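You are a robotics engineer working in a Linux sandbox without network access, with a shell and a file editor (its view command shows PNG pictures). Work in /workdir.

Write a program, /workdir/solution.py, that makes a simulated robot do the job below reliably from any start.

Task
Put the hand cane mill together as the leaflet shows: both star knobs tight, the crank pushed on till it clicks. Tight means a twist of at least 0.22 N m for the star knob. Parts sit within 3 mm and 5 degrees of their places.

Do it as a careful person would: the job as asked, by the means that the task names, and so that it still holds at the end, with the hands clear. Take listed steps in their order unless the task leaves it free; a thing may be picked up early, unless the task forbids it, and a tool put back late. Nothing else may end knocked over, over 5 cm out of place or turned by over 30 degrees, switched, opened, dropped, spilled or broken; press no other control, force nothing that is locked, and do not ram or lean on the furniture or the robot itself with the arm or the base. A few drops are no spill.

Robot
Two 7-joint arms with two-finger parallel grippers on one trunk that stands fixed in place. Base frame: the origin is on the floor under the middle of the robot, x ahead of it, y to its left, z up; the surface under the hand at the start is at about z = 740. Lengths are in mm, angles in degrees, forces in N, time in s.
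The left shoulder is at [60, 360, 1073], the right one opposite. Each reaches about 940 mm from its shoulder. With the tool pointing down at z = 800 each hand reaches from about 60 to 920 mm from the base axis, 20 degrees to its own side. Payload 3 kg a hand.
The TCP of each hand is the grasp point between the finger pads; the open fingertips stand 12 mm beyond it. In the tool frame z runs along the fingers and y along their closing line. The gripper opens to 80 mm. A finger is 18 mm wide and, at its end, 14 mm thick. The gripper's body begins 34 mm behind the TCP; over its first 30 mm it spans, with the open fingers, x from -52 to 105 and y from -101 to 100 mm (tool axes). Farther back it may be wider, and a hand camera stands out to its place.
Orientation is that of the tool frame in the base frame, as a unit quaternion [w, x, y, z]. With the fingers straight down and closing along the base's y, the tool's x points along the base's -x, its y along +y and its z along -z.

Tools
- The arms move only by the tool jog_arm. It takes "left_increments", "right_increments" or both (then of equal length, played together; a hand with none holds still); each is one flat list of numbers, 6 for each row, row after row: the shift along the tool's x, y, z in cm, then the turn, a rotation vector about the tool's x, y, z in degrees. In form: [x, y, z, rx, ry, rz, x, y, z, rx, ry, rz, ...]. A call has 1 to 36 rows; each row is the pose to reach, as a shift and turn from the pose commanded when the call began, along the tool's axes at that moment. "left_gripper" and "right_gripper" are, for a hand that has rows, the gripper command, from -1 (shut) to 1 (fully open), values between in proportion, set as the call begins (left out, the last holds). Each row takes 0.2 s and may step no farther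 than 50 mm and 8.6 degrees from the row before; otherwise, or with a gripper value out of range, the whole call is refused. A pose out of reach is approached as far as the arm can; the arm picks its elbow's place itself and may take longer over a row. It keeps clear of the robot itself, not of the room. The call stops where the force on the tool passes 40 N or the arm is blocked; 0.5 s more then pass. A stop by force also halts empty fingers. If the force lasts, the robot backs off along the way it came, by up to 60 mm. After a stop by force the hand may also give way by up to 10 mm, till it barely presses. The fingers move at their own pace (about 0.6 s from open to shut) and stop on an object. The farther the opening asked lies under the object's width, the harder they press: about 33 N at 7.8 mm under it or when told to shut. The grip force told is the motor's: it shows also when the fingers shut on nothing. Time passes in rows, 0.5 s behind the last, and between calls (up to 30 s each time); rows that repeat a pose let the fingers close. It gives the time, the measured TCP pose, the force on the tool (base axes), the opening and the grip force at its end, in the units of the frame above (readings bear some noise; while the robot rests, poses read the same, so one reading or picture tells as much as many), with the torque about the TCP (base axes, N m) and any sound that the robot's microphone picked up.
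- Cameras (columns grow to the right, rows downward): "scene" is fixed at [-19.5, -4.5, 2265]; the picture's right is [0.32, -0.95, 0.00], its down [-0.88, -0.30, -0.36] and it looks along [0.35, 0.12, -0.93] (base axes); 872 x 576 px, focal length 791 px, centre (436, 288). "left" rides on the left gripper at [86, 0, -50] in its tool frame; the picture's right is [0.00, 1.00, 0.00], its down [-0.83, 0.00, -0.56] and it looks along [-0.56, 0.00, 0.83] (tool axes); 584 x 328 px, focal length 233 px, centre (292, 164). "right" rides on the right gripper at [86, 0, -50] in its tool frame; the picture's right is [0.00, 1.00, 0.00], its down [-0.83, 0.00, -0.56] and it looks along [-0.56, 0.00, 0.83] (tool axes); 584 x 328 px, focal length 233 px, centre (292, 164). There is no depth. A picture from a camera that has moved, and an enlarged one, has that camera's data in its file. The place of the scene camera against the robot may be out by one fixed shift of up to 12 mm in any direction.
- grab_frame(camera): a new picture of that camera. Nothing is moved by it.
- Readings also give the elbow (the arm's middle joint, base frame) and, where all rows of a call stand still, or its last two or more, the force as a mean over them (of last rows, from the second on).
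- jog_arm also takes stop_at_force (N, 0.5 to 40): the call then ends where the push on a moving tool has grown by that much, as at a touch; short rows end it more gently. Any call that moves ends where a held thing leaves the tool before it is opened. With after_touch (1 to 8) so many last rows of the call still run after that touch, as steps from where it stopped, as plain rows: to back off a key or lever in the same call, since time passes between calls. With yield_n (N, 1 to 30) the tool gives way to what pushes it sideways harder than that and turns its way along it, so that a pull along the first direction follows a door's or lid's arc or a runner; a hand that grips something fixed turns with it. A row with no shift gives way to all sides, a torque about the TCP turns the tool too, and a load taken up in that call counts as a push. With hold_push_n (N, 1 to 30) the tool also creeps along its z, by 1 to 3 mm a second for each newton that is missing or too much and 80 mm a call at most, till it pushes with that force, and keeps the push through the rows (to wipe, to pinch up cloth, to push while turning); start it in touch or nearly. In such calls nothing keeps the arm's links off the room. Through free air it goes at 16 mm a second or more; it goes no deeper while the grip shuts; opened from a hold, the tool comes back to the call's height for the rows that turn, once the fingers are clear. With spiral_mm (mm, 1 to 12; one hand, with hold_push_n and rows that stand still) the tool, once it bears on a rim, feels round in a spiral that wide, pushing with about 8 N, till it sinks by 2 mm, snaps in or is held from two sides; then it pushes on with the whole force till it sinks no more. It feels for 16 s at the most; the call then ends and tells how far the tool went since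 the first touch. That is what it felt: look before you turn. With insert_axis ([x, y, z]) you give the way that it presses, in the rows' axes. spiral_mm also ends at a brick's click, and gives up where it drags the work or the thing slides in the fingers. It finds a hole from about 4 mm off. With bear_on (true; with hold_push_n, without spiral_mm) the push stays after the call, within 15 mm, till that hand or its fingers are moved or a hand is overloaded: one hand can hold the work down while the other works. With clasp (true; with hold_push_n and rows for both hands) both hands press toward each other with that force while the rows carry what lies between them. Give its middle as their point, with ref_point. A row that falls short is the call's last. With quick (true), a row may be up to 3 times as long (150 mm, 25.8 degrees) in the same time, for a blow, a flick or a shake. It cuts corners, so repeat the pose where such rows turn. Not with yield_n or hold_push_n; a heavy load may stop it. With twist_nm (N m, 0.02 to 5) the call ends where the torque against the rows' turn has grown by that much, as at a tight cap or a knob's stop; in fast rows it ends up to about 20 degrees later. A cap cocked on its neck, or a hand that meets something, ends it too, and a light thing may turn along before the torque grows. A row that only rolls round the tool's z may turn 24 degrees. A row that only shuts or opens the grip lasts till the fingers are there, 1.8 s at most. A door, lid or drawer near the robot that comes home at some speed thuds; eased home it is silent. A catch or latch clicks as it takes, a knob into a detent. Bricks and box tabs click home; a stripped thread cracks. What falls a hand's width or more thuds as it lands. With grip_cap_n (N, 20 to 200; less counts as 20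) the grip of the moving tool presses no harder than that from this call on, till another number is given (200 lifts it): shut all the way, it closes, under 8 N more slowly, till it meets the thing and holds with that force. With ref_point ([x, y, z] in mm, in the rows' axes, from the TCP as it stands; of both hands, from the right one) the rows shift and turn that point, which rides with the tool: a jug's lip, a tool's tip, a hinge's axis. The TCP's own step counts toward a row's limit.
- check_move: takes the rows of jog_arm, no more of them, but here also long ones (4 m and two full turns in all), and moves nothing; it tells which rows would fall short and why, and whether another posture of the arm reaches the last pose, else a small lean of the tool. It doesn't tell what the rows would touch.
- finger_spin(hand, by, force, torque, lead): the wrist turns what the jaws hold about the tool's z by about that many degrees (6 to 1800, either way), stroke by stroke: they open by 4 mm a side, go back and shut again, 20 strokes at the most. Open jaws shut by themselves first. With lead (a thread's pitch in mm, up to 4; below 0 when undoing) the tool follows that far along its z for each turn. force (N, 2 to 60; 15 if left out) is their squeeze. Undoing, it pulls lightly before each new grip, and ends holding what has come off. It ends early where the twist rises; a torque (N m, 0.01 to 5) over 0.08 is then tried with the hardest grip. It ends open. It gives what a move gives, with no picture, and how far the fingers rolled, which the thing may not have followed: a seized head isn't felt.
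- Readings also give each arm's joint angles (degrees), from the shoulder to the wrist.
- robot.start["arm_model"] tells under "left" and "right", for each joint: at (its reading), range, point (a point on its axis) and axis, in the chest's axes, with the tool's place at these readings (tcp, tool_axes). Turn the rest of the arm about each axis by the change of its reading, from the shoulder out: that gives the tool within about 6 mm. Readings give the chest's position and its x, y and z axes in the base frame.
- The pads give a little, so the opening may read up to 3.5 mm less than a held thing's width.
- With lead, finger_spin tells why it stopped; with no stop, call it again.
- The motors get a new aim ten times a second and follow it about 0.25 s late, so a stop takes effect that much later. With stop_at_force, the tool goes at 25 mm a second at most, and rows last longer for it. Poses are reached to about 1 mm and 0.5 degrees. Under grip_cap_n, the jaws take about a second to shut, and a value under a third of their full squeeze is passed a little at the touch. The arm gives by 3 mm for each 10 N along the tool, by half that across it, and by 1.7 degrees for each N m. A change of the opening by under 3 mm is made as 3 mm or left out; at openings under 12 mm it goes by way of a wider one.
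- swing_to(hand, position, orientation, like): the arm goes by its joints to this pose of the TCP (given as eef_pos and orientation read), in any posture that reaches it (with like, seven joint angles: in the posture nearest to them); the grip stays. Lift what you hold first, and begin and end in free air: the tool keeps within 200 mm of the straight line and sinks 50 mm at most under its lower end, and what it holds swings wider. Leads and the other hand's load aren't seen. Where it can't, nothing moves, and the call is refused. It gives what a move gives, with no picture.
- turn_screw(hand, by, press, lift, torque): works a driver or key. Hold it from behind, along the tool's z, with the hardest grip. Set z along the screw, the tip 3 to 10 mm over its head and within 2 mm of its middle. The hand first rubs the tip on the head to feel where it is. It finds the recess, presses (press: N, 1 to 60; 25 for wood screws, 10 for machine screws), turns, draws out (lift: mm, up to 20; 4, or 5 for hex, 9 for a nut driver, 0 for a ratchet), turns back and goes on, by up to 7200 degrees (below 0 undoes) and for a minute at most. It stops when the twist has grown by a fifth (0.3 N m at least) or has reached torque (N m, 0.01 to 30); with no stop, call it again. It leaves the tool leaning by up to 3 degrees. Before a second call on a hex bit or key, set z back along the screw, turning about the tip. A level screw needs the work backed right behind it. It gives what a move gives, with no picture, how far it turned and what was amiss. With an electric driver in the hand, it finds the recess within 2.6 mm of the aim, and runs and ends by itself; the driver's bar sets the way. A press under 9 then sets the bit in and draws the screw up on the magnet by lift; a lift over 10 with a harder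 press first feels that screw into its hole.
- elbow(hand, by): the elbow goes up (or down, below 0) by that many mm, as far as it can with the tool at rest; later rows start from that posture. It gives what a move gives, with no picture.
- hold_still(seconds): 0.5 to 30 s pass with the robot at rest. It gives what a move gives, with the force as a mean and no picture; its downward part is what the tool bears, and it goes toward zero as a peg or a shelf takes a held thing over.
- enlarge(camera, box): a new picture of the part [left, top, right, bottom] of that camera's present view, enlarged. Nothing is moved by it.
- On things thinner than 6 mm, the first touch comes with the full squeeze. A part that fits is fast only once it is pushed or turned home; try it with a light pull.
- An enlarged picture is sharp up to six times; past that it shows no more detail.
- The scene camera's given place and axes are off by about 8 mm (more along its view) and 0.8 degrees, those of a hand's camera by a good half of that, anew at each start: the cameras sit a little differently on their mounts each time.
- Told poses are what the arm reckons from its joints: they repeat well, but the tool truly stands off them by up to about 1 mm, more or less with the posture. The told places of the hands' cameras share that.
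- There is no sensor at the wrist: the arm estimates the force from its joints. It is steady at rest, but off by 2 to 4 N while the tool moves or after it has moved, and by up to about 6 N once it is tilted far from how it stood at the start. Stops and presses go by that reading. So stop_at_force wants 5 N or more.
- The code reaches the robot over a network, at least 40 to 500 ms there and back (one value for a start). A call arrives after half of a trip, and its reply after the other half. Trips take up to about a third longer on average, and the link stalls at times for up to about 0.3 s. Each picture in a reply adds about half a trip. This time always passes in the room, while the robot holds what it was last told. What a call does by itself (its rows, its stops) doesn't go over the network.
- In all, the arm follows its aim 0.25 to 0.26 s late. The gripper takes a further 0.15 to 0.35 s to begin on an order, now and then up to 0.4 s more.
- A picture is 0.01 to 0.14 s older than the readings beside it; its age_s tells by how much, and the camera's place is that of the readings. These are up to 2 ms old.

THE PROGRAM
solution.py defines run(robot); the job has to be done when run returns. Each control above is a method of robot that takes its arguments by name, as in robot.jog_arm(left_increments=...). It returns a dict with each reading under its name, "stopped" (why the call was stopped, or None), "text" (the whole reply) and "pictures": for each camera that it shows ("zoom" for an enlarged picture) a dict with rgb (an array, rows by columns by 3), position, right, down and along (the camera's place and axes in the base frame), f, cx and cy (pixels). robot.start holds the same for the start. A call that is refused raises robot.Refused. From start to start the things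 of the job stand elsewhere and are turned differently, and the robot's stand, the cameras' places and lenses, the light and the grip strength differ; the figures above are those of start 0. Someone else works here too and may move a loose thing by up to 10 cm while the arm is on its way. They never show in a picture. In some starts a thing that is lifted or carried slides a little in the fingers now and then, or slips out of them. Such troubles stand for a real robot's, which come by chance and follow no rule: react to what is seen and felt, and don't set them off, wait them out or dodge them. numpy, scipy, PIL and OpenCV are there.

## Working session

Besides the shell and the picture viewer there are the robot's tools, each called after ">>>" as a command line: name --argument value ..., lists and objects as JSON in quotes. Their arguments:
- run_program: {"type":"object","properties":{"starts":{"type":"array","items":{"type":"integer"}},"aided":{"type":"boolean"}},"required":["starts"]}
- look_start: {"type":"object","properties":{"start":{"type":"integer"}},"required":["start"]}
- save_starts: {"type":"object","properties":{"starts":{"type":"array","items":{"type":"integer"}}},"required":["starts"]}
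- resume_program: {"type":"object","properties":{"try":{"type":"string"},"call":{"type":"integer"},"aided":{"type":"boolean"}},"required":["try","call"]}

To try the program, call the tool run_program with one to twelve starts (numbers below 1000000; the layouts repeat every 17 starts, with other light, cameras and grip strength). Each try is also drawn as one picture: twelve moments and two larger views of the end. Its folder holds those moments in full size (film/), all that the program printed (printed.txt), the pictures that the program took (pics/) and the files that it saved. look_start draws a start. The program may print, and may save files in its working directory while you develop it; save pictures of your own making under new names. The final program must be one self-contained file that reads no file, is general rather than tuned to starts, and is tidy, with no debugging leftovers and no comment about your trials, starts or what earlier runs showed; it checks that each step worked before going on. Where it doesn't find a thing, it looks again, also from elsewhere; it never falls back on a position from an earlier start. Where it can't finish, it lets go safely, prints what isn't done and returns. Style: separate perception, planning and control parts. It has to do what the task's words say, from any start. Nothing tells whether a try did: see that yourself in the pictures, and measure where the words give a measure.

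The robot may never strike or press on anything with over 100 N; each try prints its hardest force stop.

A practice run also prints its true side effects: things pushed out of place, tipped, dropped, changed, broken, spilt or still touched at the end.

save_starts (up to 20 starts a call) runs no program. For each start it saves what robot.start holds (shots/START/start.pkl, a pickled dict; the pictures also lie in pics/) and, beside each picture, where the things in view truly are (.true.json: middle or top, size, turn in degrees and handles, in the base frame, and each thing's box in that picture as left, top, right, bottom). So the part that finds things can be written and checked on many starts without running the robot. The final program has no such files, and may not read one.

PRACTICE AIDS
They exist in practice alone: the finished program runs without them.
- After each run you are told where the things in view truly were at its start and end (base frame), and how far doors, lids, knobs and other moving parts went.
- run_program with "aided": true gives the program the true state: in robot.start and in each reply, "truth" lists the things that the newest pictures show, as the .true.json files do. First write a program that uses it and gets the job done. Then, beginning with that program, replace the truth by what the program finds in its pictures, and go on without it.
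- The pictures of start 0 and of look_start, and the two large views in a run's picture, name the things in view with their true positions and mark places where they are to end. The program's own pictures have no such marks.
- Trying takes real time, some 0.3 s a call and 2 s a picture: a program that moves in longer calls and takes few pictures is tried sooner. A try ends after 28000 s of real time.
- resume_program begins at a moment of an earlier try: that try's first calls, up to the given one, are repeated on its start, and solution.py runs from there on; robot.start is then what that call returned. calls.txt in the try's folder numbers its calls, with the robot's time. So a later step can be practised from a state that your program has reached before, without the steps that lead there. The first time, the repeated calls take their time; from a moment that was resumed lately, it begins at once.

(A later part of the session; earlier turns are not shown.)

View /workdir/view/a.jpg

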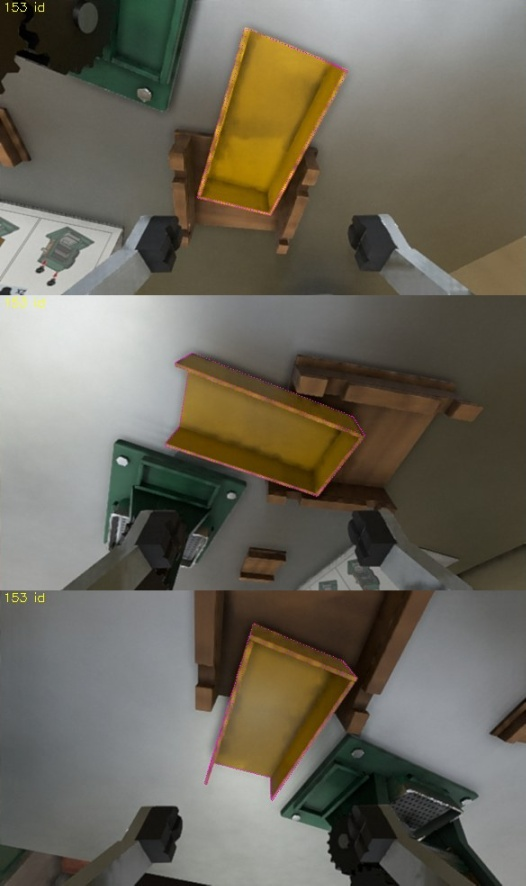

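```bash
cd /workdir && wc -l src/*.py && cat src/00_head.py src/10_shapes.py
```

```text
   230 src/00_head.py
   202 src/10_shapes.py
   239 src/20_view.py
   178 src/30_search.py
   226 src/35_scene.py
   149 src/40_steps.py
   401 src/45_plan.py
   161 src/60_arm.py
   328 src/70_job.py
  2114 total
"""Puts the hand cane mill together with two arms, in the order of the leaflet.

Geometry    rigid poses, and the parts and the hand as unions of convex pieces
Perception  finds those shapes in pictures by their edges and colours
Planning    arm postures, grips and ways that touch nothing
Control     motion, touch and grip of one arm
Job         the steps of the leaflet, each checked before the next

Lengths are in mm and angles in degrees. A pose is a 4 x 4 matrix.
"""
import itertools
from contextlib import suppress
from dataclasses import dataclass, replace
from functools import cached_property, lru_cache

import cv2
import numpy as np
from scipy.ndimage import median_filter
from scipy.optimize import linear_sum_assignment
from scipy.spatial import ConvexHull, cKDTree
from scipy.spatial.transform import Rotation

# =============================================================================
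# Geometry
# =============================================================================

TABLE = 740.0


def shift(x=0.0, y=0.0, z=0.0):
    pose = np.eye(4)
    pose[:3, 3] = x, y, z
    return pose


def screw(six):
    """The pose given by a shift and a rotation vector."""
    pose = shift(*six[:3])
    pose[:3, :3] = cv2.Rodrigues(np.radians(np.asarray(six[3:], float)))[0]
    return pose


def unscrew(pose):
    return np.r_[pose[:3, 3], Rotation.from_matrix(pose[:3, :3]).as_rotvec(degrees=True)]


def turn(x=0.0, y=0.0, z=0.0):
    return screw([0, 0, 0, x, y, z])


def inverse(pose):
    return np.linalg.inv(pose)


def apply(pose, points):
    return np.asarray(points, float) @ pose[:3, :3].T + pose[:3, 3]


def pose_from_axes(position, axes):
    pose = shift(*position)
    left, _, right = np.linalg.svd(np.transpose(axes))
    pose[:3, :3] = left @ right
    return pose


def blend(first, second, share):
    return first @ screw(unscrew(inverse(first) @ second) * share)


def apart(first, second):
    """Distance and angle between two poses."""
    six = unscrew(inverse(first) @ second)
    return np.linalg.norm(six[:3]), np.linalg.norm(six[3:])


def heading(pose):
    return np.degrees(np.arctan2(pose[1, 0], pose[0, 0]))


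def unit(vectors):
    return vectors / np.maximum(np.linalg.norm(vectors, axis=-1, keepdims=True), 1e-9)


def tipped(up):
    """The least turn that points a direction upward."""
    return turn(*Rotation.align_vectors([(0, 0, 1)], [up])[0].as_rotvec(degrees=True))


DOWN = turn(y=180)
BALL = unit(np.array([corner for corner in itertools.product((-1, 0, 1), repeat=3) if any(corner)], float))


class Piece:
    """The convex hull of some corners, with the tint of its surface."""

    def __init__(self, corners, tint=None):
        self.corners = np.asarray(corners, float)
        self.tint = tint

    def moved(self, pose):
        return Piece(apply(pose, self.corners), self.tint)

    @cached_property
    def hull(self):
        return ConvexHull(self.corners)

    @cached_property
    def planes(self):
        return np.unique(self.hull.equations.round(5), axis=0)

    def edges(self):
        """Each edge as the numbers of its corners and the normals of its two faces."""
        normals, faces = self.hull.equations[:, :3], self.hull.simplices
        for face, neighbours in enumerate(self.hull.neighbors):
            for k, other in enumerate(neighbours):
                if other > face and normals[face] @ normals[other] < 0.99999:
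                    yield faces[face, k - 1], faces[face, k - 2], normals[face], normals[other]


def box(x, y, z, tint=None):
    """A box from a range along each axis; a single number is a half width."""
    return Piece(list(itertools.product(*[(-r, r) if np.isscalar(r) else r for r in (x, y, z)])), tint)


def lathe(profile, tint=None, at=(0, 0), sides=24):
    """A round piece about an upright axis, from pairs of radius and height."""
    angles = (np.arange(sides) + 0.5) * 2 * np.pi / sides
    return Piece([(at[0] + r * np.cos(a), at[1] + r * np.sin(a), z) for r, z in profile for a in angles], tint)


def rod(radius, low, high, tint=None, at=(0, 0)):
    return lathe([(radius, low), (radius, high)], tint, at)


def loft(sections, tint=None):
    """A piece through level rectangles, each given as ranges in x and y and a height."""
    return Piece(np.vstack([box(x, y, (z,)).corners for x, y, z in sections]), tint)


class Shape:
    """A rigid union of convex pieces, with points along its edges and on its skin."""

    def __init__(self, pieces, spacing=1.5):
        self.pieces = list(pieces)
        self.spacing = spacing
        self.corners = np.vstack([piece.corners for piece in self.pieces])
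        self.middle = (self.corners.min(0) + self.corners.max(0)) / 2
        self.radius = np.linalg.norm(self.corners - self.middle, axis=1).max()
        self.planes = np.vstack([piece.planes for piece in self.pieces]).astype(np.float32)
        self.firsts = np.cumsum([0] + [len(piece.planes) for piece in self.pieces[:-1]])

    def heights(self, points):
        return np.asarray(points, np.float32) @ self.planes[:, :3].T + self.planes[:, 3]

    def clearance(self, points):
        """How far, at least, each point lies outside the shape; below zero inside it."""
        return np.maximum.reduceat(self.heights(points), self.firsts, axis=1).min(axis=1)

    def hides(self, points, eye, margin):
        """Whether the shape, grown by the margin, lies between each point and the eye."""
        here, there = self.heights(points) - margin, self.heights(eye) - margin
        with np.errstate(divide="ignore", invalid="ignore"):
            crossing = here / (here - there)
        enter = np.where(here > 0, np.where(there > 0, 2, crossing), 0)
        leave = np.where((there > 0) & (here <= 0), crossing, 1)
        return (np.maximum.reduceat(enter, self.firsts, axis=1)
                < np.minimum.reduceat(leave, self.firsts, axis=1)).any(axis=1)

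    @cached_property
    def edges(self):
        """Points on the outer edges: place, direction and the normals on both sides."""
        rows = []
        for piece in self.pieces:
            for i, j, first, second in piece.edges():
                start, span = piece.corners[i], piece.corners[j] - piece.corners[i]
                count = max(1, round(np.linalg.norm(span) / self.spacing))
                rows += [(start + span * (k + 0.5) / count, span, first, second) for k in range(count)]
        place, span, first, second = np.transpose(rows, (1, 0, 2))
        outer = np.ones(len(place), bool)
        for normal in (first, second, unit(first + second)):
            outer &= self.clearance(place + 0.3 * normal) > 0.1
        return place[outer], unit(span[outer]), first[outer], second[outer]

    @cached_property
    def skin(self):
        """Points spread over the outer faces: place, normal and tint."""
        chance = np.random.default_rng(0)
        places, normals, tints = [], [], []
        for piece in self.pieces:
            faces = piece.corners[piece.hull.simplices]
            areas = np.linalg.norm(np.cross(faces[:, 1] - faces[:, 0], faces[:, 2] - faces[:, 0]), axis=1) / 2
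            count = int(areas.sum() / (2 * self.spacing) ** 2) + 1
            chosen = chance.choice(len(faces), count, p=areas / areas.sum())
            places.append(np.einsum("nk,nkd->nd", chance.dirichlet([1, 1, 1], count), faces[chosen]))
            normals.append(piece.hull.equations[chosen, :3])
            tints += [piece.tint or ""] * count
        places, normals = np.vstack(places), np.vstack(normals)
        outer = self.clearance(places + 0.3 * normals) > 0.1
        return places[outer], normals[outer], np.array(tints)[outer]

    @cached_property
    def wires(self):
        return np.vstack([self.corners, self.edges[0]])

    @cached_property
    def cloud(self):
        return cKDTree(np.vstack([self.wires, self.skin[0]]))

    def bottom(self, pose):
        return apply(pose, self.corners)[:, 2].min()

    def grounded(self, pose):
        """A pose raised or lowered till the shape just touches height zero."""
        return shift(z=-self.bottom(pose)) @ pose

    def least_clearance(self, points, enough):
        low, high = self.corners.min(0) - enough, self.corners.max(0) + enough
        near = points[((points > low) & (points < high)).all(axis=1)]
        return min(float(self.clearance(near).min()), enough) if len(near) else enough


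def room(shape, pose, solids, enough=12.0):
    """The least gap between a shape and some others, counted only up to what is enough."""
    least = enough
    for other, place in solids:
        relative = inverse(pose) @ place
        if shape.clearance(apply(relative, [other.middle]))[0] < other.radius + least:
            least = shape.least_clearance(apply(relative, other.wires), least)
            least = other.least_clearance(apply(inverse(relative), shape.wires), least)
    return least


# The mill's axes: the origin is on the table midway between the uprights, y runs
# along the rollers towards the gears and z is up.
SIDES = (-1, 1)
UPRIGHT = 58.5
STUD = 21.35
POCKET = 93.8
PLATE = 10.0
PAN_LEDGE = 12.0
POST_TOP = 155.0
STUD_TOP = 179.5
LONG_SHAFT = 100.0
PITCH = 1.25


def frame_shape():
    pieces = [loft([(70.2, (-80.1, 117.6), 0), (70.2, (-80.1, 117.6), 6.1), (66.3, (-76.2, 113.7), PLATE)], "green")]
    for side in SIDES:
        thick = side * UPRIGHT + np.array([-7.8, 7.8])
        pieces.append(loft([(44.5, thick, PLATE), (28.8, thick, 51.8)], "green"))
        for post in SIDES:
            wide, narrow = (post * np.array([inner, 28.8]) for inner in (13.9, 15.5))
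            top, tip = (STUD_TOP, 3.0) if post == side else (164.4, 2.5)
            pieces += [loft([(wide, thick, 51.8), (wide, thick, 150.9), (narrow, thick, POST_TOP)], "green"),
                       lathe([(3.8, POST_TOP), (3.8, top - 2), (tip, top)], at=(post * STUD, side * UPRIGHT), sides=16),
                       lathe([(5.2, PLATE), (5.2, 12)], at=(post * 58.5, 17.2 + side * 83.7), sides=12)]
        pieces += [box((side * 57.05, side * 61.4), 29.9, (PLATE, 15), "green"),
                   box((side * 37.3, side * 41.2), (72.1, 115.5), (PLATE, 16.3), "green"),
                   box(41.2, (POCKET + side * 17.15, POCKET + side * 21.7), (PLATE, 16.3), "green")]
    return Shape(pieces, 2.5)


def pan_shape():
    outer = np.array([(43.3, 50.4), (41.9, 53.6), (38.7, 55), (-38.7, 55), (-41.9, 53.6), (-43.3, 50.4)])
    outer = np.vstack([outer, -outer])
    rings = [(outer, 0), (outer, 22), (outer * [0.97, 0.976], 23.5), (outer * [0.936, 0.95], 22), (outer * [0.936, 0.95], 0)]
    walls = [Piece([(*ring[k - j], z) for ring, z in rings for j in (0, 1)]) for k in range(len(outer))]
    ledges = [box(40, (side * 46, side * 52.5), (2, PAN_LEDGE)) for side in SIDES]
    return Shape([box(41, 53, (0, 2)), *walls, *ledges], 2.5)


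def block_shape(height, top_groove, bottom_groove, pin=False):
    angles = np.linspace(0, np.pi, 7)
    across, deep = 6.5 * np.cos(angles), 6.5 * np.sin(angles)
    pieces = [Piece([(12.5 * end, across[j], z) for end in SIDES for j in (k, k + 1)
                     for z in (deep[j] * bottom_groove, height - deep[j] * top_groove)], "brass") for k in range(6)]
    for side in SIDES:
        pieces.append(box(12.5, (side * 6.5, side * 13), (0, height), "brass"))
        pieces += [box((end * 8.75, end * 12.5), (side * 13, side * 19), (0, height), "brass") for end in SIDES]
    if pin:
        pieces.append(lathe([(4, height), (4, 28), (2.7, 30)], "brass", sides=16))
    return Shape(pieces, 1.2)


def roller_shape(shaft):
    pieces = [rod(21.8, -44, 44), rod(5.8, 44, 80.2), rod(25.5, 80.2, 93.5, "black"),
              lathe([(5.8, -44), (5.8, 2 - shaft), (4.8, -shaft)])]
    return Shape([piece.moved(turn(x=-90)) for piece in pieces], 2.0)


def bridge_shape():
    hole_rims = [rod(4.7, 9, 10.15, at=(i * UPRIGHT, j * STUD)) for i in SIDES for j in SIDES]
    return Shape([box(69, 29, (0, 10), "green"), *hole_rims], 2.0)


def knob_shape():
    outline = [(0, 0), (12.5, 7.2), (16.4, 3.7), (18, 1.4)]
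    levels = [(0.88, 13), (1, 16.6), (1, 24.6), (0.86, 28)]
    lobe = Piece([(x * size, y * size * side, z) for x, y in outline for side in SIDES for size, z in levels], "black")
    return Shape([rod(9.1, 0, 13, "black"), *[lobe.moved(turn(z=30 + 60 * k)) for k in range(6)]], 1.2)


def cover_shape():
    walls = [box(16, (side * 34, side * 36), (0, 143), "yellow") for side in SIDES]
    return Shape([box((-16, -14), 36, (0, 143), "yellow"), box(16, 36, (141, 143), "yellow"), *walls], 2.5)


def crank_shape():
    pieces = [rod(12, 0, 24), rod(7.5, -0.15, 1), box((0, 98), 7, (16.6, 23.4)),
              lathe([(8.3, 24), (11.4, 32.6), (11.4, 88.4), (8.8, 94.5)], "wood", at=(88.7, 0))]
    return Shape([piece.moved(turn(x=90)) for piece in pieces])


def rack_shape():
    cheeks = [box(62, (side * 52.4, side * 64.1), (4, 37.5), "wood") for side in SIDES]
    return Shape([box(68, 69.7, (0, 4), "wood"), *cheeks], 3.0)


@dataclass(frozen=True, eq=False)
class Kind:
    """A sort of thing. It looks the same after a turn of one period about its upright and, if reversible,
    upside down. It is laid out at a level over the table; on the table it can lie in any of its tilts.
    A match found by searching has to beat the score that chance can give its outline."""
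    name: str
    shape: Shape
    tint: str
    count: int = 1
    period: float = 180.0
    reversible: bool = False
    level: float = 0.0
    tilts: tuple = (turn(),)
    chance: float = 0.3

    @cached_property
    def patch(self):
        """The middle and the radius of the part that has the tint."""
        places, _, tints = self.shape.skin
        places = places[tints == (self.tint or "")]
        return places.mean(0), 1.2 * np.sqrt(places.var(0).sum())

    @cached_property
    def rests(self):
        """Its poses on a level at height zero, from the right way up to upside down."""
        return [self.shape.grounded(tilt) for tilt in self.tilts]

    @cached_property
    def lies(self):
        """Its poses at any level, beginning with the one in which it is laid out."""
        return [shift(z=self.level)] * (self.level > 0) + self.rests

    def twins(self, pose):
        """The poses in which it is just the same as in this one."""
        ways_up = [pose] + [pose @ self.shape.grounded(DOWN)] * self.reversible
        return [way_up @ turn(z=angle) for way_up in ways_up for angle in np.arange(0, 360, max(self.period, 15))]

    def span(self, pose):
        """The turn about the vertical after which it looks the same, in this pose."""
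        return self.period if abs(pose[2, 2]) > 0.99 else 360


ROUND = 1.0
ON_ITS_SIDES = (turn(), turn(y=90), turn(x=90))
FRAME = Kind("frame", frame_shape(), "green", period=360, chance=0.22)
PAN = Kind("juice pan", pan_shape(), None, tilts=(turn(), DOWN))
SIEVE = Kind("pulp sieve", Shape([box(38.2, 50.2, (0, 2.8)), box(17, 2.4, (2.8, 20.7))], 2.0), None, tilts=(turn(), turn(x=159.5)))
LOW_BLOCK = Kind("low bearing block", block_shape(17.8, True, False), "brass", 2, tilts=(*ON_ITS_SIDES, DOWN), chance=0.4)
TALL_BLOCK = replace(LOW_BLOCK, name="tall bearing block", shape=block_shape(49, True, True), reversible=True, tilts=ON_ITS_SIDES)
PINNED_BLOCK = replace(LOW_BLOCK, name="pinned bearing block", shape=block_shape(17.8, False, True, pin=True),
                       tilts=(*ON_ITS_SIDES, turn(y=130), turn(x=143)))
SHORT_ROLLER = Kind("short roller", roller_shape(74), "black", period=360, level=35.8, tilts=(turn(x=1.7),), chance=0.22)
LONG_ROLLER = replace(SHORT_ROLLER, name="long roller", shape=roller_shape(LONG_SHAFT))
BUFFER = Kind("rubber buffer", Shape([lathe([(9.6, 0), (11, 2), (11, 14), (9.6, 16)], "red")], 1.0), "red", 2, ROUND,
              reversible=True, tilts=(turn(), turn(y=90)))
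BRIDGE = Kind("bridge plate", bridge_shape(), "green", reversible=True, level=14)
KNOB = Kind("star knob", knob_shape(), "black", 2, 60, tilts=(turn(), turn(y=64), turn(y=90), DOWN))
COVER = Kind("gear cover", cover_shape(), "yellow", period=360, tilts=(*ON_ITS_SIDES, turn(y=-90), turn(x=-90), DOWN),
             chance=0.25)
CRANK = Kind("crank", crank_shape(), "wood", period=360, tilts=(turn(-2.2, 1.4), turn(-2.2, -1.4) @ DOWN))
RACK = Kind("roller rack", rack_shape(), "wood", chance=0.22)
LEAFLET = Kind("leaflet", Shape([box((0, 297), 210, (-2, 0)).moved(turn(y=-60))], 5.0), None, period=360)
STAND = Kind("bridge stand", Shape([box(46, 29, (0, 14), "wood")], 3.0), "wood")


@dataclass(eq=False)
class Thing:
    """A thing of some kind. Its score tells how well it matched the pictures, and its evidence also how much
    of them it explained. A doubtful thing has to be looked at from several sides before it is taken."""
    kind: Kind
    pose: np.ndarray
    score: float = 0.0
    evidence: float = 0.0
    loose: bool = True
    doubtful: bool = False

    @property
    def convinces(self):
        return self.score > self.kind.chance

    @property
    def solid(self):
        return self.kind.shape, self.pose

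    @property
    def middle(self):
        return apply(self.pose, self.kind.shape.middle)

    @property
    def spot(self):
        return apply(self.pose, self.kind.patch[0])


@lru_cache(maxsize=200)
def fingers_shape(opening):
    """The fingers in the tool's axes."""
    pieces = []
    for side in SIDES:
        def span(inner, outer):
            return side * (opening / 2 + np.array([inner, outer]))
        pieces += [loft([(8.8, layer, -5.2), (8.8, layer, 9.5), (6.5, layer, 12)]) for layer in (span(0, 9.5), span(9.5, 14.5))]
        pieces += [loft([(9, span(7.9, 15.5), -5.2), (10.5, span(18, 26), -23)]), box(10.5, span(12, 26), (-34, -23))]
    return Shape(pieces, 1.0)


HAND_BODY = Shape([loft([(20, 100, -34), (29, 100, -60), (29, 100, -107)]), box((73, 106), 12, (-83, -50)),
                   loft([((20, 40), 5, -98), ((20, 30), 5, -90), ((74, 84), 5, -70)]), box((-52, -29), 16, (-80, -45)),
                   lathe([(44.5, -107), (44.5, -260)], sides=12), box(30, (-88, 100), (-146, -107))])


@lru_cache(maxsize=None)
def hand_shape(opening):
    return Shape(fingers_shape(opening).pieces + HAND_BODY.pieces, 3.0)
```

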